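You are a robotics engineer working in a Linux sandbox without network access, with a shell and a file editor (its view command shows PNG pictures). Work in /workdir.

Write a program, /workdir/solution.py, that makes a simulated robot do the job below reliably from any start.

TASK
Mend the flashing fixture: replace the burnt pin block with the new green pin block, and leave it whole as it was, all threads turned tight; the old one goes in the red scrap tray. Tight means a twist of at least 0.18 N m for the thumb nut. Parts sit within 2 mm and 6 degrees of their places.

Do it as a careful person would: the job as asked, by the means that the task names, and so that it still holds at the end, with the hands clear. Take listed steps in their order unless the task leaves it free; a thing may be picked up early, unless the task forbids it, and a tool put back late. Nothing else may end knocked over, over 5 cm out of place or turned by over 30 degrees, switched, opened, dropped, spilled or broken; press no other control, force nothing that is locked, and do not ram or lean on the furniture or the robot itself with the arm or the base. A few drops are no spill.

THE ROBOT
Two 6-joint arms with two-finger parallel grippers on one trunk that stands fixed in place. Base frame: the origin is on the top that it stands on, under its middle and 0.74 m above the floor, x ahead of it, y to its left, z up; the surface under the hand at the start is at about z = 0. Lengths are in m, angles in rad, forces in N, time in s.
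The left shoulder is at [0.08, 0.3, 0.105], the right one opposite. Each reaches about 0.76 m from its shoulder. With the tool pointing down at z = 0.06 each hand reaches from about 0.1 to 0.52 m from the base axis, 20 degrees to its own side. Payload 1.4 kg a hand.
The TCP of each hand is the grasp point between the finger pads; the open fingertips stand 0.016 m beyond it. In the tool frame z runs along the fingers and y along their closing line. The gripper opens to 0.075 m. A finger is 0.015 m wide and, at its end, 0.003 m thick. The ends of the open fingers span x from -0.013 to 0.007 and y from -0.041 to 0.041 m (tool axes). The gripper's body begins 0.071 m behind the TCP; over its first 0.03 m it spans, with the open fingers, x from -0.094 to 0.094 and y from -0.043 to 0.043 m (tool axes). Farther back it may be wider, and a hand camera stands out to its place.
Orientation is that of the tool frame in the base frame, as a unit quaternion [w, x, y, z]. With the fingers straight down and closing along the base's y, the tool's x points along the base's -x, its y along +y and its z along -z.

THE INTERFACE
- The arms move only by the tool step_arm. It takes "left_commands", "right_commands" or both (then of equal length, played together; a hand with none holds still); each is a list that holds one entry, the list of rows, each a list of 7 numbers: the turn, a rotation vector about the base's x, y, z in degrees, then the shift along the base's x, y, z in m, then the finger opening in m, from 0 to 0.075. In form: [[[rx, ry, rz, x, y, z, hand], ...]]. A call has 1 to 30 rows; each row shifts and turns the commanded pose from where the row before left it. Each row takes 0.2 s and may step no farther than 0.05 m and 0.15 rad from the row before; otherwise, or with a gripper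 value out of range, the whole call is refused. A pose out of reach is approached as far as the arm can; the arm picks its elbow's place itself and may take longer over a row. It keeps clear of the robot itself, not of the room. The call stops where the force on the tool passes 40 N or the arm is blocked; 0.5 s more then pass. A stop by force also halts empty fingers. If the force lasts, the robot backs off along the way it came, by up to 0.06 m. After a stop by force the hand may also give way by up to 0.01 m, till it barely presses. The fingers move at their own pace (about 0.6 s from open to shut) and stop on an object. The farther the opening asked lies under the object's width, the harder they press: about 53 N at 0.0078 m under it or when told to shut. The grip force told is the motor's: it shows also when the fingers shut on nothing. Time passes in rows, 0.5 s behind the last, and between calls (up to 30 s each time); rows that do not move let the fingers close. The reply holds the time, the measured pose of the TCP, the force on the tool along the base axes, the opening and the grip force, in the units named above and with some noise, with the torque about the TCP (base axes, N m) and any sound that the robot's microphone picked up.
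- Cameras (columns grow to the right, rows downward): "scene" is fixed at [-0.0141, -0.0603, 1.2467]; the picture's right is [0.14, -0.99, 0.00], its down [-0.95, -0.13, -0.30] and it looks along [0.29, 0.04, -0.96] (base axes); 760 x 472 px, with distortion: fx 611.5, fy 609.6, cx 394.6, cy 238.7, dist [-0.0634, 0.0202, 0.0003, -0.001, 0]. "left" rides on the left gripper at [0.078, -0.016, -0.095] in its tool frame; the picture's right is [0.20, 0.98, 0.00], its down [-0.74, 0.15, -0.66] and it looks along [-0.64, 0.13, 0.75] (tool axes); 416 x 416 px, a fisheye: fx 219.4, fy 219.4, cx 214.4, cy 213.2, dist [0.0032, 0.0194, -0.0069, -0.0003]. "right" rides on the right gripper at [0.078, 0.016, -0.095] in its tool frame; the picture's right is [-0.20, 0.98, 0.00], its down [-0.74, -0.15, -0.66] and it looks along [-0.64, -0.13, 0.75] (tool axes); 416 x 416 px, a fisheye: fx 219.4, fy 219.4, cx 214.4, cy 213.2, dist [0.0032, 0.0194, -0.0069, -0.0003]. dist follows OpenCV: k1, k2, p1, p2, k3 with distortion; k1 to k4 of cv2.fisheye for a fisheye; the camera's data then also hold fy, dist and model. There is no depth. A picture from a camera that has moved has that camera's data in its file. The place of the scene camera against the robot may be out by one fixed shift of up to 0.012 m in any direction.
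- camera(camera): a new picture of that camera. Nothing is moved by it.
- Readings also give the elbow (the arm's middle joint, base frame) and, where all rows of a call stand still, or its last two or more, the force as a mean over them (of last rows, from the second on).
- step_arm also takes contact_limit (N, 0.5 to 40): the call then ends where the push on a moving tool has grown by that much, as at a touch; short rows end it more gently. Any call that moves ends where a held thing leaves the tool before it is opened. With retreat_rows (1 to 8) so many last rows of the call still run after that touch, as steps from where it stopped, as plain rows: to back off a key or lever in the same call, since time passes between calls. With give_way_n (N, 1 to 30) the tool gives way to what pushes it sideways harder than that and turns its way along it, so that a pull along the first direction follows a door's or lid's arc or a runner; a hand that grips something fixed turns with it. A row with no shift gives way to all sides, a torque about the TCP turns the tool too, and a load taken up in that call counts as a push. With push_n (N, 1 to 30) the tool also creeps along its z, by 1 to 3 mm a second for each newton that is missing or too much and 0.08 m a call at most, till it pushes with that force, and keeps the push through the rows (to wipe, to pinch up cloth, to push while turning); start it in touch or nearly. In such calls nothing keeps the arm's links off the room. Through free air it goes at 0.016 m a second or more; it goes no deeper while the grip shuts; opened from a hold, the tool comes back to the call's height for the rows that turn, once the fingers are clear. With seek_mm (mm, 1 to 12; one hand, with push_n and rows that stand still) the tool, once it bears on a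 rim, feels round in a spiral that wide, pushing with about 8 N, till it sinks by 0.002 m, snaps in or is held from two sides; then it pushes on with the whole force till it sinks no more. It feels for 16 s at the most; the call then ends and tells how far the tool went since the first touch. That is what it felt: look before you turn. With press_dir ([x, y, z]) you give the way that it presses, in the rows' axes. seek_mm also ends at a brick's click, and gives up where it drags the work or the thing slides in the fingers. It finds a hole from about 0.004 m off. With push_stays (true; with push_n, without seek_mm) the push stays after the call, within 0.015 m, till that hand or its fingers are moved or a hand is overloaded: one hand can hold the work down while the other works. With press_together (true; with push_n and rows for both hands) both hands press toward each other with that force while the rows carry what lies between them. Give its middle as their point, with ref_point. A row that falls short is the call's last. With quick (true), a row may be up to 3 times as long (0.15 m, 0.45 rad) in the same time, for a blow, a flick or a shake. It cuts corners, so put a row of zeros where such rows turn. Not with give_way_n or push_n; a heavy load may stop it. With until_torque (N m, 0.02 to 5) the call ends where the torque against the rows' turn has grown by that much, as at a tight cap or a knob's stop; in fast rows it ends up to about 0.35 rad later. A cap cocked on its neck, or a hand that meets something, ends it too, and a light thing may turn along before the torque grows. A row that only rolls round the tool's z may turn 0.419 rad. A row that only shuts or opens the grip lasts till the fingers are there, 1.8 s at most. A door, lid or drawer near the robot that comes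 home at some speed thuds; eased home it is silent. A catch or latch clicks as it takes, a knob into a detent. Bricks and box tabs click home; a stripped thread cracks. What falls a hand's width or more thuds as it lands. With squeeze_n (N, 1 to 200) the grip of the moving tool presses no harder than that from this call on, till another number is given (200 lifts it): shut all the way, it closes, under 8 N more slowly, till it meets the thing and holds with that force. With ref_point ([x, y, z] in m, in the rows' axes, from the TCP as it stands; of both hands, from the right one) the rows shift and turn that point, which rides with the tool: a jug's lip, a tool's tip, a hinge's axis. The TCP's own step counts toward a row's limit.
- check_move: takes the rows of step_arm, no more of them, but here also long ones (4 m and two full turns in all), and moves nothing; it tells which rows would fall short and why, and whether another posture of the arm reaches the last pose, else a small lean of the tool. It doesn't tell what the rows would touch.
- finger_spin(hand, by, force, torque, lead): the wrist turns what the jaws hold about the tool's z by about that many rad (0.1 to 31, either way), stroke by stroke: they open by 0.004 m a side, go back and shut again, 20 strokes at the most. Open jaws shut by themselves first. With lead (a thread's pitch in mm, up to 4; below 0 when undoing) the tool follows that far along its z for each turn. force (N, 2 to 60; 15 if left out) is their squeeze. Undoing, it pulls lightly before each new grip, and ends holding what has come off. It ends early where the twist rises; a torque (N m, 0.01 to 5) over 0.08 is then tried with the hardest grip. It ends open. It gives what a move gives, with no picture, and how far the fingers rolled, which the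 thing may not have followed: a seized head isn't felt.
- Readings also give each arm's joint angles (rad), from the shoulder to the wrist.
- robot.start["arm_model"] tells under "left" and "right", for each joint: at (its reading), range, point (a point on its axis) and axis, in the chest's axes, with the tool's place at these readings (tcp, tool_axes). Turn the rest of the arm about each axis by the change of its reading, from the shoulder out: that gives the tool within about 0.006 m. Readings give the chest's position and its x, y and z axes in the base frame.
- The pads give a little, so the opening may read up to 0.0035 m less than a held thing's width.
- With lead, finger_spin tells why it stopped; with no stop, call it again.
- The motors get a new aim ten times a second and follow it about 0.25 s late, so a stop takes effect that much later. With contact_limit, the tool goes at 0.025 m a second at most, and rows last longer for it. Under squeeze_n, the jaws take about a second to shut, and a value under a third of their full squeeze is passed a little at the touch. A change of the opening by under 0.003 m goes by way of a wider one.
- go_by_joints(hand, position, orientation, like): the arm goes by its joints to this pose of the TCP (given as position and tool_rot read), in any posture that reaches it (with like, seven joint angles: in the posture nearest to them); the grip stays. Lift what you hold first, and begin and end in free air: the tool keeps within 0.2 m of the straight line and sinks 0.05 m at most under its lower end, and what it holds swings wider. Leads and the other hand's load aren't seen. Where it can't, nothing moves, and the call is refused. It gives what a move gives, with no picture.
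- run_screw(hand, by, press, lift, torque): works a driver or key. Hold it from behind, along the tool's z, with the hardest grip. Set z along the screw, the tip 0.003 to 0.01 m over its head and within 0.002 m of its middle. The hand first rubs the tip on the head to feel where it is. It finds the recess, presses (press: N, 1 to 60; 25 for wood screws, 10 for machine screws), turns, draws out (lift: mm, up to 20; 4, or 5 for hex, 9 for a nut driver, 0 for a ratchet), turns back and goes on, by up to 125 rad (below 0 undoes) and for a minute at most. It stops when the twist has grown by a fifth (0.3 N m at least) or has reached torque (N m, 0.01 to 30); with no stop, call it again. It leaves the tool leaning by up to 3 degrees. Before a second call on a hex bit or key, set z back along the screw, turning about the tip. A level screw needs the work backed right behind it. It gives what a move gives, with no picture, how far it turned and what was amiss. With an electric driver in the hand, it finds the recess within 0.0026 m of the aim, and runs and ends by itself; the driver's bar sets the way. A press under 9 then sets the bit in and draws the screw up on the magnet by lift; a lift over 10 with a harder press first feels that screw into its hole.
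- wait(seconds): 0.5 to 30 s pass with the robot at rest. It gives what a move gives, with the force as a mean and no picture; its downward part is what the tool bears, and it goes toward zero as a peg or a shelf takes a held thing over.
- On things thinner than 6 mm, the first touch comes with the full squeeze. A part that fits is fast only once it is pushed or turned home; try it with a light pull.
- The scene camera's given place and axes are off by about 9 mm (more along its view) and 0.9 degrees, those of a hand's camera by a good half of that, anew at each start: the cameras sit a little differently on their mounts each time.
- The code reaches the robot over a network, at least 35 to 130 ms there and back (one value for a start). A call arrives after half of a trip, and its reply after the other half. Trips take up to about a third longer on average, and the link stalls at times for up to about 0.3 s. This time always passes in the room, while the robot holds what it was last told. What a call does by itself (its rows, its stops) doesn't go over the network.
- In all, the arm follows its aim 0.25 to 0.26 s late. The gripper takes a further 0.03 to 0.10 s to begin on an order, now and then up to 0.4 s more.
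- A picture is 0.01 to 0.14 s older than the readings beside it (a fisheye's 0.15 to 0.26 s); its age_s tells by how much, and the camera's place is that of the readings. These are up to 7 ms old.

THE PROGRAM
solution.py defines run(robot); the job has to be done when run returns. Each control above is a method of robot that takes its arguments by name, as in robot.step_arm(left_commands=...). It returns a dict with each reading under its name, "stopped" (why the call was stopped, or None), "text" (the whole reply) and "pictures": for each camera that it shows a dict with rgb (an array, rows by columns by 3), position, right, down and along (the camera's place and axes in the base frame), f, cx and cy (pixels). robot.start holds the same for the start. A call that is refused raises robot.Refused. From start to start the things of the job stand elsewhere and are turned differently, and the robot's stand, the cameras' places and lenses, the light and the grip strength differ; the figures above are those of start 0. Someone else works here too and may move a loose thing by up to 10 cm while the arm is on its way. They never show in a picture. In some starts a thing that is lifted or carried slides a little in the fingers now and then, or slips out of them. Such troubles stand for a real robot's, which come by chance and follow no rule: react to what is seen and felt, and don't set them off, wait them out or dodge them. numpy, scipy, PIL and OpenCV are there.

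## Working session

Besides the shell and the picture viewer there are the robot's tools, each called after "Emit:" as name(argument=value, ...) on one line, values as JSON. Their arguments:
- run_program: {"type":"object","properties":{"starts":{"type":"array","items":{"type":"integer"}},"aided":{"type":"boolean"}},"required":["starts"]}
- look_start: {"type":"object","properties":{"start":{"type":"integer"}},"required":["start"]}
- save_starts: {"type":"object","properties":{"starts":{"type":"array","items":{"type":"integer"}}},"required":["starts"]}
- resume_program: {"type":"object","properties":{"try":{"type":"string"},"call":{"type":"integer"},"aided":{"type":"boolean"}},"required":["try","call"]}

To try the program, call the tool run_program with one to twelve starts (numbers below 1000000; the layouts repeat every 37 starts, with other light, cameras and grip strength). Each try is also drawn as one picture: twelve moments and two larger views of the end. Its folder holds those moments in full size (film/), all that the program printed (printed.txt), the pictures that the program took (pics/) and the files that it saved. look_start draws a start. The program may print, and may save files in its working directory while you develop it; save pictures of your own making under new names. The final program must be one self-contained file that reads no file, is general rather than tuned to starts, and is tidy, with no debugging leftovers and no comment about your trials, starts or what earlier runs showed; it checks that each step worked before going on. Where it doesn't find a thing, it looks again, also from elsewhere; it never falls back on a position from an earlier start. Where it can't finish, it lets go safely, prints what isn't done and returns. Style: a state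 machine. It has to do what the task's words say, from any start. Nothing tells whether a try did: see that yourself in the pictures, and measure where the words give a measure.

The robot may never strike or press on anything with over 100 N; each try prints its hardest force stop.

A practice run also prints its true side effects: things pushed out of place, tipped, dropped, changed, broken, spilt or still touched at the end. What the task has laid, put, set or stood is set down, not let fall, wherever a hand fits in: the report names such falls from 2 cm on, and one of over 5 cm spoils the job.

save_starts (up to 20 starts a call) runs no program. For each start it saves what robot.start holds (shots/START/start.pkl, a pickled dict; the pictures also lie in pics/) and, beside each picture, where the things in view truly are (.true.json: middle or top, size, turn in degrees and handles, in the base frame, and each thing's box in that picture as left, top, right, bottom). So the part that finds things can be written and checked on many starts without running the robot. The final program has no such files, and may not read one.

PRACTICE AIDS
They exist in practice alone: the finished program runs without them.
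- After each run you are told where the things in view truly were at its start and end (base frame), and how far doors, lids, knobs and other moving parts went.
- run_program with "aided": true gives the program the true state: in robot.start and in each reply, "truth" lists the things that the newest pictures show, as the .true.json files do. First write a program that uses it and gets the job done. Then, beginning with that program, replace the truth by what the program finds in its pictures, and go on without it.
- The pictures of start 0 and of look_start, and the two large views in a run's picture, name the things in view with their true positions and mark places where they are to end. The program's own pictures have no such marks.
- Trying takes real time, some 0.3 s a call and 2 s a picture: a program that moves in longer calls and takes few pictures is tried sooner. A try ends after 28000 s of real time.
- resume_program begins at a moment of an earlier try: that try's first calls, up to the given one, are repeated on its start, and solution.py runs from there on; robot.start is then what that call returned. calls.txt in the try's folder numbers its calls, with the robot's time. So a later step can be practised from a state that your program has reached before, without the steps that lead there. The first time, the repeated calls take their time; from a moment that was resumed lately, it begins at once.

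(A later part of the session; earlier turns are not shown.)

```bash
cd /workdir; cat dev/src/e_bench.py dev/src/f_plan.py
```

```text
# ---------------------------------------------------------------- the bench

UPRIGHT, ON_SIDE, OVERTURNED = range(3)


class Thing:
    """Something on the bench, and its frame as last seen."""

    def __init__(self, name, shape, period):
        self.name, self.frame, self.seated, self.lie = name, None, False, UPRIGHT
        self.misses = []  # places where a close look did not find it
        self.reshape(shape, period)

    def reshape(self, shape, period):
        self.shape, self.points = shape, shape_points(shape)
        self.period = period * DEG  # the turn after which it looks the same; 0 if it is round
        self.size = np.ptp(self.points, axis=0)
        self.top = self.points[:, 2].max()


# A way to take a part: the tool's frame in the part's, the width there and the opening to come down with.
# Grips that differ only in their lean are of one kind. A makeshift serves only to move it to a free spot.
Grip = namedtuple("Grip", "tool width opening kind makeshift")
Kind = namedtuple("Kind", "place turn")


def grips(places, width, opening, turns, leans=(0,), makeshift=False):
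    """Grips with the fingertips at each of the places, and the tool turned and leaning by these degrees."""
    return [Grip(tool_at(place + UP * FINGER_NEAR * abs(np.sin(lean * DEG)), turn * DEG, lean * DEG)
                 @ pose(-UP * FINGER_REACH), width, opening, Kind(place, turn), makeshift)
            for place in places for turn in turns for lean in leans]


class Part(Thing):
    """A piece of the fixture.

    seat is its foot in the fixture's frame, entry the foot's height where it first meets the fixture,
    twist the degrees by which it may sit askew between the fingers.
    """

    def __init__(self, name, shape, period, seat, entry, ways, squeeze=40, twist=0.5):
        super().__init__(name, shape, period)
        self.seat, self.entry, self.grips, self.squeeze, self.twist = pose(seat), entry, ways, squeeze, twist
        self.spot = None  # a place on the mat that is kept free for it
        self.tight = True  # only a nut can be loose
        self.handled = False
        self.tried = []  # places where it has lain already, or could not be put down


class Tumbler(Part):
    """A part that the hand can set upright again.

    slant is how far the hand can lean when the part lies on its side; only then does its foot show.
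    """

    def __init__(self, name, shape, period, seat, entry, ways, height, slant, foot=()):
        super().__init__(name, shape, period, seat, entry, ways)
        width, opening = ways[0].width, ways[0].opening
        side, over = pose((-0.009, 0, width / 2), rot([0, np.pi / 2, 0])), pose(UP * height, rot([0, np.pi, 0]))
        # For each way to lie: the upright part's frame within it, its shape, period and grips.
        self.lies = [(np.eye(4), shape, period, ways),
                     (side, [Turned(solid, side) for solid in (*shape, *foot)], 360,
                      grips([(0, 0, width - 0.0185)], width, opening, [0], [-slant])
                      + grips([(0, 0, width - 0.0175)], width, opening, (0, 180), makeshift=True)
                      + grips([(0, 0, width - 0.008)], self.size[2], 0.034, (90, 270), makeshift=True)),
                     (over, [Turned(solid, over) for solid in shape], period,
                      grips([(0, 0, height - 0.012)], width, opening, range(0, 360, 90), [-35])
                      + grips([(0, 0, height - 0.011)], width, opening, range(0, 360, period or 30), makeshift=True))]

    def lay(self, lie):
        """Take it to lie this way. If it has tumbled, the grips that lean serve to tip it."""
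        self.lie, (_, shape, period, self.grips) = lie, self.lies[lie]
        self.reshape(shape, period)

    def tip(self, grip):
        """Take it to lie a quarter turn nearer upright; returns its new frame within the old."""
        change = flat_pose(0, 0, 0, grip.kind.turn * DEG) @ self.lies[self.lie][0] @ inv(self.lies[self.lie - 1][0])
        self.lay(self.lie - 1)
        return change


class Nut(Tumbler):
    """A thumb nut. Its seat is where the thread begins; screwed home, its foot is at HOME."""

    HOME, PITCH, WIDTH = 0.059, 0.001, 0.0256

    def __init__(self, name, y):
        super().__init__(name, NUT, 0, (0, y, 0.065), STUD_TOP,
                         grips([(0, 0, 0.006)], self.WIDTH, 0.046, range(0, 360, 30)), 0.014, 37, [NUT_COLLAR])


class Bench:
    """What lies where. The fixture as the scene camera sees it anchors all frames."""

    LABEL = np.array([[x, y, 0.015] for x in (-0.0175, -0.0165) for y in np.linspace(-0.0155, -0.0095, 7)])
    TRAY_FLOOR = 0.004
    MAT_END = 0.13  # behind the fixture's middle
    LEVELS = (0, 0.006, 0.018, 0.033, 0.04, 0.059)  # the mat, the parked plate and the fixture's tiers
    # How a thing may lie on the mat, in its seat, and on top of another.
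    LEVEL, FLAT, TILTED = spread(6, 6, 1.5, 1, 1, 15), spread(2, 2, 0.2, 0.3, 0.3, 15), spread(4, 4, 3, 4, 4, 15)

    def __init__(self):
        block = (90, (0, 0, 0.018), 0.022,
                 grips([(0, 0, 0.0095)], 0.042, 0.062, (0, 90, 180, 270), (0, -10, 10, -20, 20)), 0.018, 44)
        self.old = Tumbler("burnt pin block", OLD_BLOCK, *block)
        self.new = Tumbler("green pin block", NEW_BLOCK, *block)
        self.plate = Part("nest plate", PLATE, 180, (0, 0, 0.034), STUD_TOP,
                          grips([(0, 0, 0.0008)], 0.05, 0.07, (90, 270), (0, -6, 6))
                          + grips([(x, 0, 0.0008) for x in (-0.021, 0.021)], 0.008, 0.024, (90, 270), makeshift=True))
        self.board = Part("reference board", BOARD, 360, (0, 0, 0.037), 0.04,
                          grips([(-0.003, 0, 0.0037)], 0.023, 0.05, (90, 270), (0, -4, 4))
                          + grips([(0, 0, 0.0008)], 0.035, 0.046, range(0, 360, 30), makeshift=True),
                          squeeze=20, twist=3)
        self.bridge = Part("red bridge", BRIDGE, 180, (0, 0, 0.04), STUD_TOP,
                           grips([(0, 0, 0.008)], 0.022, 0.042, (90, 270), (0, -8, 8))
                           + grips([(0, y, 0.008) for y in (-0.05, 0.05)], 0.022, 0.034, (90, 270), makeshift=True))
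        self.nuts = [Nut("left thumb nut", STUD_Y), Nut("right thumb nut", -STUD_Y)]
        self.base, self.tray = Thing("base", BASE, 180), Thing("scrap tray", TRAY, 90)
        self.stack = [self.plate, self.board, self.bridge, *self.nuts]  # over the pin block, from the bottom up
        self.scrapped = self.label_read = False
        self.bare = np.zeros(BENCH_CELLS.shape[:2], bool)

    def seat_of(self, part):
        return self.base.frame @ part.seat

    def goals(self, part):
        """The frames that the part may end in; none while it lies tumbled."""
        if part.lie != UPRIGHT:
            return []
        frame = raised(self.tray.frame, self.TRAY_FLOOR) if part is self.old else self.seat_of(part)
        turns = range(0, 360, 30) if part is self.old or part in self.nuts else [0]
        return [frame @ flat_pose(0, 0, 0, turn * DEG) for turn in turns]

    def due(self):
        """The parts that still need work, in order: down to the burnt block, then up again."""
        if self.old.seated or self.at_seat(self.old, self.old.frame):
            return [part for part in self.stack[::-1] if part.frame[2, 3] > 0] + [self.old]
        return [self.old] * (not self.scrapped) + [part for part in (self.new, *self.stack)
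                                                   if not (part.seated and part.tight)]

    def things(self, *but):
        """All that is known to lie about, as (shape, frame)."""
        return [(thing.shape, thing.frame) for thing in (self.base, self.old, self.new, self.tray, *self.stack)
                if thing.frame is not None and thing not in but]

    def landmarks(self):
        return [self.base] + [part for part in (self.plate, self.bridge) if part.seated]

    def on_fixture(self, frame):
        return (np.abs(apply(inv(self.base.frame), frame[:3, 3])[:2]) < BASE[0].hi[:2]).all()

    def at_seat(self, part, frame):
        """Whether the part, at this frame, lies in its seat or very near it."""
        return part.lie == UPRIGHT and norm(gap(frame, self.seat_of(part))[:3]) < 0.008

    def headroom(self, part, frame):
        """How far the part has to be lifted from this frame to come clear."""
        return max(0.012, (part.entry + 0.004 - frame[2, 3]) * self.on_fixture(frame))

    # Finding things in pictures

    def find_fixture(self, picture):
        """Place the assembled fixture; tells whether it was found."""
        places = {part: flat_pose(*part.seat[:2, 3], Nut.HOME if part in self.nuts else part.seat[2, 3])
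                  for part in (self.old, *self.stack)}
        parts = [(BASE, np.eye(4))] + [(part.shape, places[part]) for part in (self.plate, self.bridge, *self.nuts)]
        found = [search(picture, flat_pose(*middle[:2]), parts, 0.024, np.arange(-9, 10, 3) * DEG, grain=0.003)
                 for middle in blobs(picture, "red", 0.055, 8e-4, 6e-3)]
        score, frame = max(found, key=lambda x: x[0], default=(0, None))
        if score < 0.45:
            return False
        fit = Fit(picture, lambda step: inv(picture.camera) @ moved(frame, step),
                  spread(5, 5, 0.01, 0.01, 0.01, 3), parts, reaches=(3, 2, 2))
        self.base.frame = levelled(moved(frame, fit.step), 0)
        for part, place in places.items():
            part.frame, part.seated = self.base.frame @ place, True
        return True

    def fit(self, picture, thing, frame, prior):
        """How well the picture shows the thing near this frame, from 0 to 1, and its frame there."""
        parts, others = [(thing.shape, np.eye(4))], self.things(thing) + picture.carried

        def guess():
            yaws = np.arange(-9, 10, 3) * DEG if thing.period else [0]
            return gap(search(picture, frame, parts, 0.012, yaws, others)[1], frame)

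        fit = best_fit(picture, lambda step: inv(picture.camera) @ moved(frame, step), prior, parts,
                       [(shape, inv(frame) @ at) for shape, at in others], guess)
        return fit.quality * (fit.count >= 20), moved(frame, fit.step)

    def discover(self, picture, thing, level=0.0):
        """Where the thing seems to lie, on the mat or, at this level, on something else; or None."""
        parts, others = [(thing.shape, np.eye(4))], self.things(thing) + picture.carried
        mark = thing.shape[0]
        area = np.prod(np.sort(np.ptp(mark.samples[0], axis=0))[1:])
        grain = 0.002 if area < 0.0015 else 0.003
        yaws = np.arange(-thing.period / 2, thing.period / 2 + 1e-6, 3.2 * grain / norm(thing.size[:2]))
        last = 0.0 if thing.frame is None else yaw_of(thing.frame)
        farthest = self.base.frame[0, 3] + (0.14 if thing is self.plate else 0.19)  # the wood behind is tan too
        frames = [flat_pose(*middle[:2], level, last)
                  for middle in blobs(picture, mark.hue, level + 0.7 * thing.top, 0.2 * area, 3 * area, others)]
        found = [search(picture, frame, parts, 0.012 + 0.12 * thing.size.max(), yaws, others, grain)
                 for frame in frames
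                 if (clearance(frame[None, :3, 3], self.things(thing)) < 0.015 if level else frame[0, 3] < farthest)]

        def credible(frame):
            eye, points = picture.camera[:3, 3], apply(frame, thing.points)
            shown = picture.sees(picture.where(points)) & ~hidden(eye, points + unit(eye - points) * 0.003, others)
            return (shown.mean() > 0.6 and norm(frame[:3, 3] - eye) < 1.7 * eye[2]
                    and (thing is self.tray or clearance(points.mean(0)[None], others) > 0.003)
                    and all(norm(miss[:2] - frame[:2, 3]) > 0.015 for miss in thing.misses))

        return next((frame for score, frame in sorted(found, key=lambda x: -x[0]) if score > 0.45 and credible(frame)),
                    None)

    def best_place(self, picture, thing):
        """How well and where a loose thing shows: about where it was, or else anywhere."""
        def best_of(frames):
            return max((self.fit(picture, thing, frame, self.TILTED if frame[2, 3] > 0.01 or thing.lie else self.LEVEL)
                        for frame in frames if frame is not None), key=lambda x: x[0], default=(0, None))

        quality, frame = best_of(self.resting(thing))
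        if isinstance(thing, Part) and quality and norm(gap(frame, self.seat_of(thing))[:2]) < 0.006:
            flat, seated = self.fit(picture, thing, levelled(frame, thing.seat[2, 3]), self.FLAT)
            if flat > min(quality - 0.1, 0.75):
                quality, frame = flat, seated
        if quality < 0.85:
            levels = self.LEVELS if thing.frame is not None and thing.frame[2, 3] > 0.01 else [0]
            better, elsewhere = best_of(self.discover(picture, thing, level) for level in levels)
            if better > max(quality + 0.1, 0.68):
                quality, frame = better, elsewhere
                self.label_read &= thing is not self.new
        return quality, frame

    def locate(self, picture, thing):
        """Update where and how a loose thing lies; tells whether it shows."""
        quality, frame = self.best_place(picture, thing)
        if quality < 0.75 and isinstance(thing, Tumbler) and thing.handled:
            lie = thing.lie
            thing.lay(UPRIGHT if lie == ON_SIDE else ON_SIDE)
            better, other = self.best_place(picture, thing)
            if better > max(quality + 0.15, 0.7):
                quality, frame = better, other
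            else:
                thing.lay(lie)
        if quality < 0.6:
            return False
        thing.frame = frame if frame[2, 3] > 0.01 else levelled(frame, self.floor(thing, frame))
        if thing in self.stack and thing.frame[2, 3] == 0:
            thing.spot = None
        if thing is self.new and thing.lie == UPRIGHT and not self.label_read:
            self.read_top(picture)
        if thing is self.old:
            self.scrapped &= self.in_tray(thing)
        return True

    def in_tray(self, part):
        return part.frame[2, 3] == self.TRAY_FLOOR

    def floor(self, thing, frame):
        """The height of what the thing lies on when off the fixture: the tray, the parked plate or the mat."""
        for under, half, height in ((self.tray, 0.04, self.TRAY_FLOOR), (self.plate, PLATE[0].hi[:2], self.plate.top)):
            if (thing not in (under, self.tray) and under.frame is not None
                    and (np.abs(apply(inv(under.frame), frame[:3, 3])[:2]) < half).all()):
                return height
        return 0.0

    def resting(self, thing):
        """Frames in which the thing may have come to rest from where it last was."""
        frame = thing.frame
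        if frame is None:
            return []
        if thing is self.tray or not self.on_fixture(frame):
            return [levelled(frame, self.floor(thing, frame))]
        seat = levelled(frame, thing.seat[2, 3])
        if norm(gap(seat, self.seat_of(thing))[:2]) > 0.006:
            return [frame]
        return [seat, frame] + [levelled(frame, STUD_SHOULDER)] * (thing is self.plate)

    def shows_seated(self, pictures, part):
        """Whether the pictures agree that the part lies in its seat; one that stands high seems to shift."""
        fits = [self.fit(picture, part, self.seat_of(part), self.FLAT) for picture in pictures]
        offs = np.array([gap(frame, self.seat_of(part)) for _, frame in fits])
        off = offs.mean(0)
        return (all(picture.oriented and quality > 0.6 for picture, (quality, _) in zip(pictures, fits))
                and norm(np.ptp(offs[:, :2], axis=0)) < 0.0016
                and norm(off[:2]) < 0.002 and (abs(off[5]) < 4 * DEG or not part.period))

    def read_top(self, picture):
        """Turn the green block's frame so that its label lies where the seated block's belongs.

        If there is plain green where its pins should be, it lies upside down.
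        """
        block = self.new
        pins = picture.where(apply(block.frame, 0.008 * circle(12) + UP * block.top))[None]
        if norm(picture.camera[:3, 3] - block.frame[:3, 3]) > 0.22:
            return
        if block.handled and picture.sees(pins).all() and sample(picture.hue("green"), pins).mean() > 0.8:
            return block.lay(OVERTURNED)
        frames = [block.frame @ flat_pose(0, 0, 0, k * np.pi / 2) for k in range(4)]
        pixels = picture.where(np.array([apply(turned, self.LABEL) for turned in frames]))
        colours = sample(picture.image, pixels).mean(1)
        whiteness = np.where(picture.sees(pixels).all(1), colours[:, 0] / (colours[:, 1] + 0.05), np.nan)
        shown = np.sort(whiteness[~np.isnan(whiteness)])
        if len(shown) >= 3 and shown[-1] > shown[-2] + 0.12:
            block.frame, self.label_read = frames[np.nanargmax(whiteness)], True

    # Room on the mat

    def note_mat(self, picture):
        seen, bare = bare_cells(picture, self.things())
        self.bare[seen] = bare[seen]

    def note_strays(self, picture):
        """Mark where something has come to lie on the mat."""
        self.bare &= ~coloured_cells(picture, self.things() + picture.carried)

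    def vacate(self, part):
        """Mark that the part has been lifted from where it lay."""
        if part.frame[2, 3] == 0:
            self.bare |= cv2.dilate(covered_cells([(part.shape, part.frame)]), np.ones((11, 11))) > 0
        part.tried.append(part.frame)
        part.frame, part.misses, part.handled = None, [], True
        self.label_read &= part is not self.new

    def room(self, part):
        """For each cell, how far it lies from all that is in the part's way."""
        taken = self.things(part) + [(other.shape, other.spot) for other in self.stack
                                     if other.spot is not None and other is not part]
        free = cv2.morphologyEx(self.bare.astype(np.uint8), cv2.MORPH_CLOSE, np.ones((2, 2)))
        x = BENCH_CELLS[..., 0]
        free[(covered_cells(taken) > 0) | (x < 0.1) | (x > self.base.frame[0, 3] + self.MAT_END)] = 0
        return cv2.distanceTransform(free, cv2.DIST_L2, 5) * CELL

    @staticmethod
    def room_at(room, points, places, yaw):
        """The least room round these points of a part at each of the places."""
        points = places[:, None] + apply(flat_pose(0, 0, 0, yaw), points)
        return sample(room, (points - BENCH_CELLS[0, 0])[..., 1::-1] / CELL).min(1)

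    def is_free(self, part, spot):
        return self.room_at(self.room(part), part.points, spot[None, :3, 3], yaw_of(spot))[0] > 0.01

    def free_spots(self, part, grip):
        """Frames on bare mat with room for the part and for the hand in this grip, the handiest first."""
        hand = apply(grip.tool, hand_points(grip.opening))
        points = np.vstack([part.points[::3], hand[(hand[:, 2] < 0.012) & (norm(hand[:, :2]) > 0.07)]])
        middle, room, places = self.base.frame[:3, 3], self.room(part), BENCH_CELLS[::7, ::7].reshape(-1, 3)
        places = places[norm(places - middle) < 0.27]
        spots = []
        for turn in np.arange(-180, 180, 30) * DEG:
            yaw = yaw_of(self.base.frame) + turn
            margin = self.room_at(room, points, places, yaw)
            cost = (norm(places - middle) + 8 * np.maximum(0.026 - margin, 0) + 0.015 * abs(turn)
                    + 0.5 * np.maximum(places[:, 0] - middle[0], 0))
            spots += [(cost[k], *places[k, :2], yaw) for k in np.flatnonzero(margin > 0.014)]
        return [flat_pose(x, y, 0, yaw) for _, x, y, yaw in sorted(spots)]

    def overreach(self, points):
        """How far the points go behind the mat or towards the robot's own frame.

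        Behind the mat a card leans back, and to the left of it stands a rig with an upright front.
        """
        x, y, z = (points - self.base.frame[:3, 3]).T
        behind = x - self.MAT_END - 0.7 * z * ((y < 0.18) | (z > 0.07))
        return max(0.0, behind.max(), 0.065 - points[:, 0].min(), 0.088 - norm(points[:, None, :2] - POSTS).min())


# ---------------------------------------------------------------- planning

Hold = namedtuple("Hold", "effort arm grip")


class Planner:
    """Chooses arms, grips, parking spots and routes."""

    def __init__(self, bench, arms):
        self.bench, self.arms = bench, arms
        self.failures = Counter()  # by part, arm and kind of grip, where the part now lies

    def effort(self, arm, grip, part, frame):
        """How awkward it is to hold the part like this at that frame; infinite if it cannot be done."""
        bench, tool, seated = self.bench, frame @ grip.tool, self.bench.at_seat(part, frame)
        across = -arm.side * tool[1, 3]  # towards the other arm
        if across > 0.11 or (seated and grip.makeshift):
            return np.inf
        slack = arm.slack(raised(tool, bench.headroom(part, frame)))
        if slack < -2 * DEG or arm.slack(tool) < DEG:
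            return np.inf
        points = apply(tool, hand_points(grip.opening))
        room = 1 if seated else clearance(points, bench.things(part))
        if room < 0.002:
            return np.inf
        lean = tilt_of(tool[:3, :3] @ DOWN)
        room = np.clip(room - 0.01 * lean, 0.002, 0.012)
        if grip.makeshift or part.lie != UPRIGHT:
            lean = 0
        stretch = norm(tool[:2, 3] - arm.chain.points[0, :2])  # far out the arm is soft
        return (np.exp(1 - slack / (4 * DEG)) + lean / (15 * DEG) + 0.012 / room - 1
                + 100 * bench.overreach(points) + 20 * max(across - 0.07, 0) + 25 * max(stretch - 0.4, 0))

    def holds(self, part, frames):
        """Each arm and grip with its least effort over these frames; without frames any proper grip will do."""
        return [Hold(min((self.effort(arm, grip, part, frame) for frame in frames),
                         default=np.inf if grip.makeshift else 0), arm, grip)
                for arm in self.arms for grip in part.grips]

    @staticmethod
    def easiest(holds):
        return sorted((hold for hold in holds if hold.effort < np.inf), key=lambda hold: hold.effort)

    def can_take(self, part):
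        return any(hold.effort < np.inf for hold in self.holds(part, [part.frame]))

    def choose_hold(self, part, to_goal):
        """How to take the part: with a grip that also serves at its goal if there is one."""
        here = self.holds(part, [part.frame])
        there = self.holds(part, self.bench.goals(part)) if to_goal else here
        relay = 3 + min(b.effort for b in there)
        whole = [a._replace(effort=a.effort + (relay if a.grip.makeshift else min(b.effort, relay))
                            + 2.5 * self.failures[part, a.arm, a.grip.kind]) for a, b in zip(here, there)]
        for hold in self.easiest(whole):
            if hold.arm.clears_body(part.frame @ hold.grip.tool):
                return hold
        raise Trouble(f"no hand can take the {part.name} to where it has to go")

    def choose_goal(self, arm, grip, part):
        """The goal frame for the part in this grip, or None if it had better be taken afresh."""
        goals = self.bench.goals(part)
        efforts = [self.effort(arm, grip, part, goal) for goal in goals]
        least = min(efforts, default=np.inf)
        if least < 4 or least < 4 + min(hold.effort for hold in self.holds(part, goals)):
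            return goals[np.argmin(efforts)]
        return None

    def choose_spot(self, arm, grip, part):
        """A free spot where this grip can put the part down and, if possible, from which it can be taken on."""
        onward = {}
        for hold in self.easiest(self.holds(part, self.bench.goals(part))):
            onward.setdefault((hold.arm, hold.grip.kind), hold)
        least = min((hold.effort for hold in onward.values()), default=0)
        kept = [part.spot] if part.spot is not None and self.bench.is_free(part, part.spot) else []
        best = (np.inf, None)
        for spot in (kept + self.bench.free_spots(part, grip))[:1500]:
            repeats = sum(norm(gap(spot, other)[:2]) < 0.03 for other in part.tried)
            effort, then = self.effort(arm, grip, part, spot) + 4 * repeats, 20
            if effort < best[0]:
                for hold in onward.values():
                    if hold.effort - least < min(then, best[0] - effort):
                        then = min(then, hold.effort - least + self.effort(hold.arm, hold.grip, part, spot))
                best = min(best, (effort + then, spot), key=lambda x: x[0])
            if best[0] < 1.5:
                break
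        if best[1] is None:
            raise Trouble(f"there is no room to put the {part.name} down")
        return best[1]

    def spinner(self, nut):
        """The arm that best reaches the nut through a whole stroke."""
        place = (self.bench.seat_of(nut) @ nut.grips[0].tool)[:3, 3]
        return max(self.arms, key=lambda arm: arm.slack(tool_at(place, arm.chain.bearing(place))))

    def route(self, arm, goal):
        """Tool frames from where the arm is to the goal: up, across as low as is clear, and down."""
        start, others = arm.tool(), self.bench.things()
        points = hand_points(max(arm.opening, float(arm.read("opening"))))
        if arm.load:
            points = np.vstack([points, apply(arm.hold, arm.load.points)])
        for height in np.arange(max(start[2, 3], goal[2, 3]), 0.2, 0.008):
            over = [raised(frame, height - frame[2, 3]) for frame in (start, goal)]
            across = arm.path(*over)
            swept = np.vstack([apply(frame, points) for frame in across])
            if swept[:, 2].min() > 0.033 and clearance(swept[swept[:, 2] < 0.1], others) > 0.014:
                return arm.path(start, over[0])[1:] + across[1:] + arm.path(over[1], goal)[1:]
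        raise Trouble(f"the {arm.hand} arm has no clear way")
```

```bash
cd /workdir; cat dev/src/a_geometry.py dev/src/b_shapes.py
```

```text
from collections import Counter, namedtuple
from contextlib import suppress

import cv2
import numpy as np
from scipy.ndimage import gaussian_filter1d
from scipy.spatial.transform import Rotation

# ---------------------------------------------------------------- geometry

DOWN = np.diag([-1.0, 1.0, -1.0])  # tool pointing down, closing along y
UP = np.array([0.0, 0.0, 1.0])
DEG = np.pi / 180


class Trouble(Exception):
    """A step did not come out as it should."""


def rot(vector):
    return Rotation.from_rotvec(vector).as_matrix()


def rotvec(matrix):
    return Rotation.from_matrix(matrix).as_rotvec()


def rot_z(angle):
    return rot(UP * angle)


def pose(position=(0, 0, 0), turn=None):
    result = np.eye(4)
    result[:3, 3] = position
    if turn is not None:
        result[:3, :3] = turn
    return result


def flat_pose(x, y, z=0.0, yaw=0.0):
    return pose((x, y, z), rot_z(yaw))


def inv(frame):
    return pose(-frame[:3, :3].T @ frame[:3, 3], frame[:3, :3].T)


def apply(frame, points):
    return np.asarray(points) @ frame[:3, :3].T + frame[:3, 3]


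def moved(frame, step):
    """The frame shifted by step[:3] and turned about its own origin by step[3:]."""
    return pose(frame[:3, 3] + step[:3], rot(step[3:]) @ frame[:3, :3])


def raised(frame, height):
    return pose(UP * height) @ frame


def gap(goal, frame):
    """The step that takes frame to goal."""
    return np.r_[goal[:3, 3] - frame[:3, 3], rotvec(goal[:3, :3] @ frame[:3, :3].T)]


def yaw_of(frame):
    return np.arctan2(frame[1, 0] - frame[0, 1], frame[0, 0] + frame[1, 1])


def tilt_of(frame):
    return np.arccos(np.clip(frame[2, 2], -1, 1))


def levelled(frame, z):
    return flat_pose(frame[0, 3], frame[1, 3], z, yaw_of(frame))


def wrap(angle, period=2 * np.pi):
    return (angle + period / 2) % period - period / 2


def norm(vectors):
    return np.linalg.norm(vectors, axis=-1)


def unit(vectors):
    return vectors / (norm(vectors)[..., None] + 1e-12)


def squared_up(matrix):
    u, _, vt = np.linalg.svd(matrix)
    return u @ vt


def spread(*sigmas):
    """Covariance of a step, from three shifts in mm and three turns in degrees."""
    return np.diag((np.array(sigmas) * np.repeat([1e-3, DEG], 3)) ** 2)


# ---------------------------------------------------------------- shapes

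class Box:
    """An upright box in a part's frame. Its edges are looked for only if it has a hue."""

    def __init__(self, hue, half, z0, z1, at=(0, 0), bevel=0.0, spacing=0.002):
        self.hue, self.bevel = hue, bevel
        self.lo = np.array([at[0] - half[0], at[1] - half[1], z0])
        self.hi = np.array([at[0] + half[0], at[1] + half[1], z1])
        axes, rows = np.eye(3), []
        for k in range(3):
            i, j = (k + 1) % 3, (k + 2) % 3
            count = max(2, round((self.hi[k] - self.lo[k]) / spacing))
            for si, sj in ((-1, -1), (-1, 1), (1, -1), (1, 1)):
                corner = np.where(axes[i] * si + axes[j] * sj > 0, self.hi, self.lo)
                for t in np.arange(1, count) / count:
                    point = corner + axes[k] * t * (self.hi[k] - self.lo[k])
                    rows.append((point, axes[k], axes[i] * si, axes[j] * sj))
        self.samples = [np.array(column) for column in zip(*rows)]

    def edges(self, eye):
        return facing_edges(eye, *self.samples, self.bevel)

    def hides(self, eye, points, grow):
        way = points - eye
        way[np.abs(way) < 1e-9] = 1e-9
        a, b = (self.lo - grow - eye) / way, (self.hi + grow - eye) / way
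        enter, leave = np.minimum(a, b).max(1), np.maximum(a, b).min(1)
        return (enter < leave) & (enter < 1) & (leave > 0)

    def distance(self, points):
        return norm(np.maximum(np.maximum(self.lo - points, points - self.hi), 0))


class Tub(Box):
    """A box that is open at the top."""

    def __init__(self, hue, half, height, wall):
        super().__init__(hue, (half, half), 0, height, bevel=wall)
        self.walls = [Box(None, np.roll((wall / 2, half), k), 0, height, np.roll((side * (half - wall / 2), 0), k))
                      for k in (0, 1) for side in (-1, 1)]

    def hides(self, eye, points, grow):
        return np.any([wall.hides(eye, points, grow) for wall in self.walls], axis=0)

    def distance(self, points):
        return np.min([wall.distance(points) for wall in self.walls], axis=0)


class Cylinder:
    """An upright cylinder in a part's frame."""

    def __init__(self, hue, radius, z0, z1, at=(0, 0)):
        self.hue, self.radius, self.z0, self.z1 = hue, radius, z0, z1
        self.at = np.array([at[0], at[1], 0.0])
        out = circle(max(12, int(2 * np.pi * radius / 0.0015)))
        ring, ups = self.at + out * radius, np.tile(UP, (len(out), 1))
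        out = np.vstack([out, out])
        self.samples = [np.vstack([ring + UP * z1, ring + UP * z0]), np.cross(UP, out), out,
                        np.vstack([ups, -ups])]

    def edges(self, eye):
        found = [facing_edges(eye, *self.samples, 0.0)]
        side = (eye - self.at)[:2]
        heights = np.arange(self.z0 + 0.001, self.z1 - 0.0005, 0.002)
        if norm(side) > 2 * self.radius:
            for sign in (-1, 1):
                angle = np.arctan2(side[1], side[0]) + sign * np.arccos(self.radius / norm(side))
                out = np.tile([np.cos(angle), np.sin(angle), 0], (len(heights), 1))
                found.append((self.at + out * self.radius + np.outer(heights, UP),
                              np.tile(UP, (len(heights), 1)), out, np.ones(len(heights), bool)))
        return [np.concatenate(column) for column in zip(*found)]

    def hides(self, eye, points, grow):
        way, eye = points - eye, eye - self.at
        way[np.abs(way) < 1e-9] = 1e-9
        a, b = (self.z0 - grow - eye[2]) / way[:, 2], (self.z1 + grow - eye[2]) / way[:, 2]
        enter, leave = np.maximum(np.minimum(a, b), 0), np.minimum(np.maximum(a, b), 1)
        nearest = np.clip(-(way[:, :2] @ eye[:2]) / (way[:, :2] ** 2).sum(1), enter, leave)
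        return (enter < leave) & (norm(eye[:2] + nearest[:, None] * way[:, :2]) < self.radius + grow)

    def distance(self, points):
        return np.hypot(np.maximum(norm((points - self.at)[:, :2]) - self.radius, 0),
                        np.maximum(np.maximum(self.z0 - points[:, 2], points[:, 2] - self.z1), 0))


class Turned:
    """A solid that lies at some frame within the part's."""

    def __init__(self, solid, frame):
        self.solid, self.frame, self.back, self.hue = solid, frame, inv(frame), solid.hue
        self.samples = [apply(frame, solid.samples[0])]

    def edges(self, eye):
        points, along, out, rim = self.solid.edges(apply(self.back, eye))
        return apply(self.frame, points), along @ self.back[:3, :3], out @ self.back[:3, :3], rim

    def hides(self, eye, points, grow):
        return self.solid.hides(apply(self.back, eye), apply(self.back, points), grow)

    def distance(self, points):
        return self.solid.distance(apply(self.back, points))


def circle(count):
    angles = np.linspace(0, 2 * np.pi, count, endpoint=False)
    return np.column_stack([np.cos(angles), np.sin(angles), np.zeros(count)])


def facing_edges(eye, points, along, face_a, face_b, bevel):
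    """Edge points that face the eye: place, direction, outward normal, whether on the outline."""
    view = unit(eye - points)
    a, b = (view * face_a).sum(1), (view * face_b).sum(1)
    out = unit(np.cross(along, view))
    out *= np.sign((out * (face_a + face_b)).sum(1))[:, None]
    rim = (a > 0) != (b > 0)
    keep = rim | ((a > 0.15) & (b > 0.15))
    points = points + bevel * (np.where(rim[:, None], out, unit(face_a + face_b)) - face_a - face_b)
    return points[keep], along[keep], out[keep], rim[keep]


# Each shape is a list of solids around its own foot, the one that is easiest to spot first.
# The fixture's long side runs along y.
STUD_Y, STUD_SHOULDER, STUD_TOP = 0.056, 0.057, 0.071
BASE = [Box("blue", (0.045, 0.08), 0, 0.018, bevel=0.0015), Box(None, (0.012, 0.102), 0, 0.004),
        Box("not blue", (0.0248, 0.0248), 0.018, 0.022),
        *(Cylinder(hue, radius, z0, z1, (0, y)) for y in (-STUD_Y, STUD_Y) for hue, radius, z0, z1 in
          ((None, 0.008, 0.018, 0.03), ("not blue", 0.008, 0.0339, 0.034), (None, 0.003, 0.034, STUD_TOP)))]
PLATE = [Box("tan", (0.025, 0.072), 0, 0.006)]
BRIDGE = [Box("red", (0.011, 0.07), 0.0093, 0.019, bevel=0.0005),
          *(Box(None, (0.01, 0.003), 0, 0.008, (0, y)) for y in (-0.066, 0.066))]
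NUT, NUT_COLLAR = [Cylinder("brass", 0.0128, 0.004, 0.014)], Cylinder("brass", 0.0065, 0, 0.003)
BOARD_DISC = 0.0028
BOARD = [Box("tape", (0.0075, 0.0033), 0.003, 0.008, (0.0012, 0.0105), spacing=0.001),
         Cylinder("white", 0.0175, 0.0027, BOARD_DISC),
         Box(None, (0.0075, 0.0102), 0.003, 0.008, (0.001, -0.003)), Cylinder(None, 0.0045, 0.003, 0.007, (-0.0105, 0))]
NEW_BLOCK = [Box("green", (0.021, 0.021), 0, 0.015)]
OLD_BLOCK = [Box("brown", (0.021, 0.021), 0, 0.015)]
TRAY = [Tub("red", 0.055, 0.028, 0.003)]
POSTS = np.array([[0.02, 0.0], [0.08, 0.3], [0.08, -0.3]])  # the scene camera's pole and the shoulders

# A finger in the tool frame: z, x of its far edge, its thickness. The near edge is straight.
FINGER = np.array([[0.016, -0.0057, 0.0026], [0.0, -0.0202, 0.0055], [-0.012, -0.0312, 0.0077],
                   [-0.025, -0.0429, 0.0132], [-0.05, -0.0655, 0.0237], [-0.06, -0.074, 0.026]])
FINGER_NEAR = 0.0057
FINGER_TIP = 0.016
FINGER_REACH = 0.017  # from the TCP to where the fingertips touch


def finger_edges(z, opening, side):
    """Points at heights z on a finger's outer, near and far edge."""
    far, thick = (np.interp(-z, -FINGER[:, 0], FINGER[:, k]) for k in (1, 2))
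    slope = np.clip(0.002 - z, 0, None) * 0.062
    near = np.full(len(z), FINGER_NEAR)
    return [np.column_stack([x, side * (opening / 2 + y), z])
            for x, y in ((near, thick), (near, slope), (far, slope))]


def hand_points(opening):
    """Points in the tool frame that enclose the fingers, the gripper's body and its camera."""
    heights = np.arange(FINGER_REACH, -0.06, -0.004)
    points = []
    for side in (-1, 1):
        outer, near, _ = finger_edges(heights, opening, side)
        back = np.interp(heights, (-0.044, FINGER_REACH), (-0.094, -0.008))
        for edge in (outer, near):
            points += [edge + np.outer(share * (back - FINGER_NEAR), (1, 0, 0)) for share in (0, 0.5, 1)]
        points.append([[x, side * y, z] for x, y, z in ((-0.094, 0.05, -0.071), (0.01, 0.05, -0.071),
                                                        (0.1, 0.03, -0.075), (0.1, 0.03, -0.11))])
    return np.vstack(points)


def shape_points(shape):
    return np.vstack([solid.samples[0][::2] for solid in shape])


def clearance(points, parts):
    """The least distance between the points and the parts, given as (shape, frame)."""
    return min((solid.distance(apply(inv(frame), points)).min(initial=1)
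                for shape, frame in parts for solid in shape), default=1)
```

```bash
cd /workdir; cat dev/src/c_pictures.py
```

```text
# ---------------------------------------------------------------- pictures

# Hue angle, its tolerance and the least saturation, in white-balanced log colour.
HUES = {"blue": (140, 45, 0.12), "tan": (-75, 35, 0.2), "brass": (-70, 35, 0.2),
        "tape": (-78, 30, 0.4), "brown": (-60, 40, 0.15), "red": (-5, 35, 0.35), "green": (-150, 35, 0.3)}
CELL = 0.002
BENCH_CELLS = np.stack(np.meshgrid(np.arange(0.06, 0.56, CELL), np.arange(-0.44, 0.44, CELL), [0.0],
                                   indexing="ij"), -1)[:, :, 0]


class Picture:
    """One picture with its lens, balanced on the grey of the bench mat."""

    def __init__(self, shot):
        self.rgb = np.asarray(shot["rgb"])
        self.size = np.array(self.rgb.shape[1::-1])
        self.focal = np.array([shot["f"], shot.get("fy", shot["f"])])
        self.centre = np.array([shot["cx"], shot["cy"]])
        self.dist = np.array(shot.get("dist", np.zeros(5)), float)
        self.fisheye = shot.get("model") == "fisheye"
        self.told = pose(shot["position"],
                         squared_up(np.column_stack([shot["right"], shot["down"], shot["along"]])))
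        self.camera = self.told
        self.pixels = np.stack(np.meshgrid(*map(np.arange, self.size)), -1)
        self.clear = ((self.pixels > 1) & (self.pixels < self.size - 2)).all(-1)
        if self.fisheye:
            self.clear &= norm(self.pixels - self.centre) < 1.04 * self.focal[0]
        self.image = self.rgb.astype(np.float32) / self.mat_colour().astype(np.float32)
        logs = np.log(cv2.GaussianBlur(self.image, (0, 0), 0.7) + 0.06)
        self.chroma = logs[..., [0, 2]] - logs[..., 1:2]
        self.maps = {}
        self.carried = []  # the load in the fingers, as (shape, frame)
        self.oriented = False  # whether the camera's place was checked on the fixture

    def mat_colour(self):
        pixels = self.pixels[::4, ::4][self.clear[::4, ::4]]
        spots = self.on_plane(pixels, 0.0)
        colours = cv2.blur(self.rgb, (3, 3))[pixels[:, 1], pixels[:, 0]] + 1.0
        keep = ((spots[:, 0] > 0) & (spots[:, 0] < 0.43) & (np.abs(spots[:, 1]) < 0.45)
                & (colours.min(1) > 45) & (colours.max(1) < 245))
        colours = colours[keep] if keep.sum() > 50 else colours
        chroma = np.log(colours[:, [0, 2]] / colours[:, 1:2])
        mode = np.median(chroma, 0)
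        for width in (0.2, 0.1, 0.05):
            weights = np.exp(-0.5 * (norm(chroma - mode) / width) ** 2) + 1e-9
            mode = np.average(chroma, 0, weights)
        return np.average(colours[:, 1], 0, weights) * np.exp([mode[0], 0, mode[1]])

    def project(self, points):
        """Pixels of points given in the camera's frame."""
        x, y, z, k = points[..., 0], points[..., 1], points[..., 2], self.dist
        if self.fisheye:
            radius = np.hypot(x, y) + 1e-12
            angle = np.minimum(np.arctan2(radius, z), 1.5)
            q = angle * angle
            gain = angle * (1 + q * (k[0] + q * (k[1] + q * (k[2] + q * k[3])))) / radius
            return np.stack([x * gain, y * gain], -1) * self.focal + self.centre
        x, y = x / z, y / z
        q = x * x + y * y
        gain = 1 + q * (k[0] + q * (k[1] + q * k[4]))
        return np.stack([x * gain + 2 * k[2] * x * y + k[3] * (q + 2 * x * x),
                         y * gain + 2 * k[3] * x * y + k[2] * (q + 2 * y * y)], -1) * self.focal + self.centre

    def where(self, points):
        """Pixels of points given on the bench."""
        return self.project(apply(inv(self.camera), points))

    def on_plane(self, pixels, z):
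        """Where the rays through these pixels meet the level plane at height z."""
        aim = goal = (pixels - self.centre) / self.focal
        for _ in range(6):
            angle = norm(aim)[..., None]
            rays = np.concatenate([unit(aim) * np.sin(angle), np.cos(angle)] if self.fisheye
                                  else [aim, np.ones_like(angle)], -1)
            aim = aim + goal - (self.project(rays) - self.centre) / self.focal
        rays = rays @ self.camera[:3, :3].T
        return self.camera[:3, 3] + rays * (z - self.camera[2, 3]) / np.minimum(rays[..., 2:], -1e-3)

    def mask_hand(self, mount, opening):
        """Leave out the pixels that the hand covers."""
        covered = np.zeros(self.clear.shape, np.uint8)
        for side in (-1, 1):
            pixels = self.project(apply(inv(mount), finger_edges(FINGER[:, 0], opening, side)))
            for k in range(len(FINGER) - 1):
                corners = np.round(pixels[:, k:k + 2].reshape(-1, 2)).astype(np.int32)
                cv2.fillConvexPoly(covered, cv2.convexHull(corners), 1)
        body = [[FINGER_NEAR, y, -0.058] for y in np.linspace(-0.2, 0.2, 21)]
        line = self.project(apply(inv(mount), body))
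        line = np.vstack([line, [[2000, 2000], [-2000, 2000]]])
        cv2.fillPoly(covered, [np.round(line).astype(np.int32)], 1)
        self.clear &= cv2.dilate(covered, np.ones((3, 3))) == 0

    def hue(self, name):
        """How surely each pixel has this colour, from 0 to 1."""
        if name not in self.maps:
            if name == "white":
                least = self.image.min(2)
                sure = (np.clip((least / (cv2.GaussianBlur(least, (0, 0), 15) + 0.02) - 1.05) / 0.25, 0, 1)
                        * np.clip(2 - norm(self.chroma) / 0.15, 0, 1))
            elif name == "not blue":
                sure = 1 - self.hue("blue")
            else:
                middle, tolerance, least = HUES[name]
                off = np.abs(wrap(np.arctan2(self.chroma[..., 1], self.chroma[..., 0]) / DEG - middle, 360))
                sure = np.clip((tolerance - off) / 15 + 0.5, 0, 1) * np.clip(norm(self.chroma) / least - 0.5, 0, 1)
            if name == "brass":
                sure = np.maximum(sure, np.clip((self.rgb[..., :2].min(-1) - 225.0) / 20, 0, 1))
            self.maps[name] = sure.astype(np.float32)
        return self.maps[name]

    def sees(self, pixels):
        index = np.clip(np.round(pixels), 0, self.size - 1).astype(int)
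        return self.clear[index[..., 1], index[..., 0]]


def sample(image, pixels):
    pixels = np.clip(pixels, -1, 5000).astype(np.float32)
    return cv2.remap(image, pixels[..., 0], pixels[..., 1], cv2.INTER_LINEAR, borderMode=cv2.BORDER_REPLICATE)


def hidden(eye, points, parts, skip=None):
    """Which points lie behind one of the parts, given as (shape, frame)."""
    result = np.zeros(len(points), bool)
    for shape, frame in parts:
        back = inv(frame)
        for solid in shape:
            if solid is not skip:
                result |= solid.hides(apply(back, eye), apply(back, points), 0.0008)
    return result


def outline(eye, parts, others=()):
    """Edge points of the parts that can be seen from eye, with their colours."""
    found = []
    for index, (shape, frame) in enumerate(parts):
        rest = list(parts[:index]) + list(parts[index + 1:]) + list(others)
        for solid in shape:
            if solid.hue:
                points, along, out, rim = solid.edges(apply(inv(frame), eye))
                points = apply(frame, points)
                ahead = points + unit(eye - points) * 0.003
                keep = ~(hidden(eye, ahead, rest) | hidden(eye, ahead, [(shape, frame)], solid))
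                found.append((points[keep], along[keep] @ frame[:3, :3].T, out[keep] @ frame[:3, :3].T,
                              rim[keep], np.full(keep.sum(), solid.hue)))
    return [np.concatenate(column) for column in zip(*found)]


def across(picture, frame, points, along, out):
    """Pixels of edge points, and their outward normals in the picture."""
    pixels = picture.project(apply(frame, points))
    tangent = picture.project(apply(frame, points + along * 1e-4)) - pixels
    normals = unit(tangent[:, ::-1] * [-1, 1])
    outward = picture.project(apply(frame, points + out * 1e-4)) - pixels
    return pixels, normals * np.where((normals * outward).sum(1) < 0, -1, 1)[:, None]


def best_peaks(offsets, slope, merit, reach):
    """The best peak of each profile of slopes, to a fraction of a pixel, and its score."""
    middle = slope[:, 6:-6]
    score = merit * (middle >= slope[:, 5:-7]) * (middle > slope[:, 7:-5]) * (middle > 0.02)
    score = score * np.minimum(middle / 0.15, 1) * np.exp(-0.5 * (offsets[6:-6] / reach) ** 2)
    rows, best = np.arange(len(score)), score.argmax(1)
    a, b, c = (slope[rows, best + k] for k in (5, 6, 7))
    fraction = np.clip(0.25 * (a - c) / np.minimum(a - 2 * b + c, -1e-9), -0.5, 0.5)
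    return offsets[best + 6] + fraction, score[rows, best]


def find_edges(picture, pixels, normals, rim, hues, reach):
    """How far along its normal each edge really lies, and how well it shows."""
    offsets = np.arange(-reach - 3, reach + 3.01, 0.5)
    lines = pixels[:, None] + offsets[:, None] * normals[:, None]
    change = gaussian_filter1d(sample(picture.image, lines), 1.2, axis=1, order=1) * 2
    light = change.mean(2)
    slope = np.sqrt(light ** 2 + 3 * ((change - light[..., None]) ** 2).mean(2))
    own = np.zeros(slope.shape)
    for hue in set(hues):
        own[hues == hue] = sample(picture.hue(hue), lines[hues == hue])
    inside, outside = (own[:, 2:-10] + own[:, 3:-9]) / 2, (own[:, 10:-2] + own[:, 9:-3]) / 2
    merit = (0.1 + inside) * np.where(rim[:, None], 1.15 - outside, 0.5 * (0.15 + outside))
    return best_peaks(offsets, slope, merit * picture.sees(lines[:, 2:-10]) * picture.sees(lines[:, 10:-2]), reach)


def adjust(picture, place, step, prior, points, normals, goal, score, reach):
    """Robust least squares on the step that brings the points onto their edges."""
    def errors(x):
        return (picture.project(apply(place(x), points)) * normals).sum(1) - goal

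    error = errors(step)
    slopes = np.column_stack([(errors(step + 1e-5 * axis) - error) / 1e-5 for axis in np.eye(6)])
    stiffness = np.linalg.inv(prior)
    for width in reach * np.array([1, 0.6, 0.4, 0.3, 0.25, 0.25]):
        weights = np.minimum(3 * score, 1) / (1 + (error / width) ** 2) ** 2 / (0.5 * reach ** 2)
        information = slopes.T @ (slopes * weights[:, None]) + stiffness
        step = step - np.linalg.solve(information, slopes.T @ (weights * error) + stiffness @ step)
        error = errors(step)
    return step, np.linalg.inv(information), (np.abs(error) < 1) & (score > 0.05)


class Fit:
    """The step, within the prior, that lays the parts' edges on those of the picture.

    place(step) is the parts' frame in the camera's. quality is the share of the outline in
    view that was met, count the number of its points.
    """

    def __init__(self, picture, place, prior, parts, others=(), step=None, reaches=(6, 4, 3, 2, 2)):
        self.step = np.zeros(6) if step is None else step
        self.covariance, self.quality, self.count = prior, 0.0, 0
        for reach in reaches:
            frame = place(self.step)
            points, along, out, rim, hues = outline(inv(frame)[:3, 3], parts, others)
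            pixels, normals = across(picture, frame, points, along, out)
            keep = (picture.sees(pixels + 2 * normals) & picture.sees(pixels - 2 * normals) & (rim | (reach <= 3)))
            points, pixels, normals, rim, hues = (x[keep] for x in (points, pixels, normals, rim, hues))
            if rim.sum() < 10:
                self.quality, self.count = 0.0, 0
                return
            shift, score = find_edges(picture, pixels, normals, rim, hues, reach)
            self.step, self.covariance, met = adjust(picture, place, self.step, prior, points, normals,
                                                     (pixels * normals).sum(1) + shift, score, reach)
            self.quality, self.count = met[rim].mean(), int(rim.sum())
        self.pixels, self.met = picture.project(apply(place(self.step), points)), met


def best_fit(picture, place, prior, parts, others, guess):
    """The fit from the expected place or, if that is poor, the best of several; guess() gives a step."""
    fit = Fit(picture, place, prior, parts, others)
    if fit.quality < 0.8:
        fit = max(fit, Fit(picture, place, prior, parts, others, guess()), key=lambda f: f.quality)
    if 0.3 < fit.quality < 0.88:
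        nudges = 0.002 * np.vstack([np.eye(6)[:2], -np.eye(6)[:2]])
        fit = max(fit, *(Fit(picture, place, prior, parts, others, fit.step + nudge, (2, 2, 2)) for nudge in nudges),
                  key=lambda f: f.quality)
    return fit


def search(picture, frame, parts, reach, yaws, others=(), grain=0.002):
    """The place near frame, on its level, where the parts' colours fit best: score and frame."""
    ticks = np.arange(-reach, reach + 1e-6, grain)
    shifts = np.array([[x, y, 0] for x in ticks for y in ticks])
    eye, best = picture.camera[:3, 3], (-1.0, frame)
    for yaw in yaws:
        turned = moved(frame, np.r_[0, 0, 0, UP * yaw])
        points, _, out, rim, hues = outline(eye, [(shape, turned @ at) for shape, at in parts], others)
        total, count = np.zeros(len(shifts)), np.zeros(len(shifts))
        for hue in set(hues[rim]):
            pick = np.flatnonzero(rim & (hues == hue))[::max(1, rim.sum() // 60)]
            inner, outer = (picture.where(points[pick] + side * 1.2 * grain * out[pick] + shifts[:, None])
                            for side in (-1, 1))
            seen = picture.sees(inner) & picture.sees(outer)
            total += (seen * (sample(picture.hue(hue), inner) - sample(picture.hue(hue), outer))).sum(1)
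            count += (0.25 + 0.75 * seen).sum(1)
        scores = total / np.maximum(count, 1)
        if scores.max() > best[0]:
            best = (scores.max(), pose(shifts[scores.argmax()]) @ turned)
    return best


def blobs(picture, hue, z, least, most, others=()):
    """Middles of the patches of this colour over the bench whose area (m²) lies in the range."""
    cells = BENCH_CELLS + UP * z
    pixels = picture.where(cells)
    patch = (sample(picture.hue(hue), pixels) > 0.5) & picture.sees(pixels)
    patch[patch] = ~hidden(picture.camera[:3, 3], cells[patch], others)
    patch = cv2.morphologyEx(patch.astype(np.uint8), cv2.MORPH_OPEN, np.ones((2, 2)))
    _, _, stats, middles = cv2.connectedComponentsWithStats(patch)
    return [cells[0, 0] + CELL * np.array([middles[k, 1], middles[k, 0], 0])
            for k in np.argsort(-stats[:, 4]) if k and least < stats[k, 4] * CELL ** 2 < most]


def covered_cells(parts):
    """Which cells of the bench lie under the parts, given as (shape, frame)."""
    covered = np.zeros(BENCH_CELLS.shape[:2], np.uint8)
    for shape, frame in parts:
        corners = (apply(frame, shape_points(shape)) - BENCH_CELLS[0, 0])[:, 1::-1] / CELL
        cv2.fillConvexPoly(covered, cv2.convexHull(np.round(corners).astype(np.int32)), 1)
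    return covered


def bare_cells(picture, others):
    """Which cells of the bench the picture shows, and which of them are bare mat."""
    eye, pixels = picture.camera[:3, 3], picture.where(BENCH_CELLS)
    seen = picture.sees(pixels) & (norm(BENCH_CELLS - eye) < 1.8 * eye[2])
    seen[seen] = ~hidden(eye, BENCH_CELLS[seen], others)
    grey = cv2.GaussianBlur(picture.image.mean(2), (0, 0), 0.7)
    thin = cv2.dilate(cv2.morphologyEx(grey, cv2.MORPH_TOPHAT, np.ones((7, 7))) / (grey + 0.1), np.ones((3, 3)))
    light = sample(grey, pixels)
    around = cv2.medianBlur(np.clip(light * 100, 0, 255).astype(np.uint8), 21) / 100
    return seen, ((norm(sample(picture.chroma, pixels)) < 0.16) & (sample(thin, pixels) < 0.12) & (light > 0.3)
                  & (light < 1.35 * around) & (light > 0.6 * around))


def coloured_cells(picture, others):
    """Which cells of the bench show a patch of colour, well away from the parts."""
    seen = cv2.erode(bare_cells(picture, others)[0].astype(np.uint8), np.ones((7, 7)))
    coloured = norm(sample(picture.chroma, picture.where(BENCH_CELLS))) > 0.25
    return cv2.morphologyEx(seen * coloured, cv2.MORPH_OPEN, np.ones((3, 3))) > 0


def fit_mount(picture, mount, opening):
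    """The camera's true place in the tool frame, from the fingers' outline; None if unclear."""
    def place(x):
        return inv(mount) @ moved(np.eye(4), x)

    heights = np.arange(0.015, -0.04, -0.002)
    points, along, out = [], [], []
    for side in (-1, 1):
        edges, beyond = finger_edges(heights, opening, side), finger_edges(heights + 1e-4, opening, side)
        for k, sign in ((0, 1), (2, -1)):
            points += list(edges[k])
            along += list(unit(beyond[k] - edges[k]))
            out += [[0, side * sign, 0]] * len(heights)
        points += [[FINGER_NEAR, side * (opening / 2 + 0.0012), FINGER_TIP]] * 4
        along += [[0, 1, 0]] * 4
        out += [[0, 0, 1]] * 4
    points, along, out = np.array(points), np.array(along), np.array(out)
    grey, step = picture.image.mean(2), np.zeros(6)
    for reach in (30, 20, 12, 8, 5, 3, 2, 2):
        pixels, normals = across(picture, place(step), points, along, out)
        offsets = np.arange(-reach - 3, reach + 3.01, 0.5)
        lines = sample(grey, pixels[:, None] + offsets[:, None] * normals[:, None])
        slope = gaussian_filter1d(lines, 1.2, axis=1, order=1) * 2
        shift, score = best_peaks(offsets, slope, np.clip((0.8 - lines[:, 1:-11]) / 0.3, 0, 1), reach)
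        step, _, met = adjust(picture, place, step, spread(6, 6, 6, 0.3, 0.3, 0.3), points, normals,
                              (pixels * normals).sum(1) + shift, score, reach)
    return inv(place(step)) if met.mean() > 0.7 else None
```

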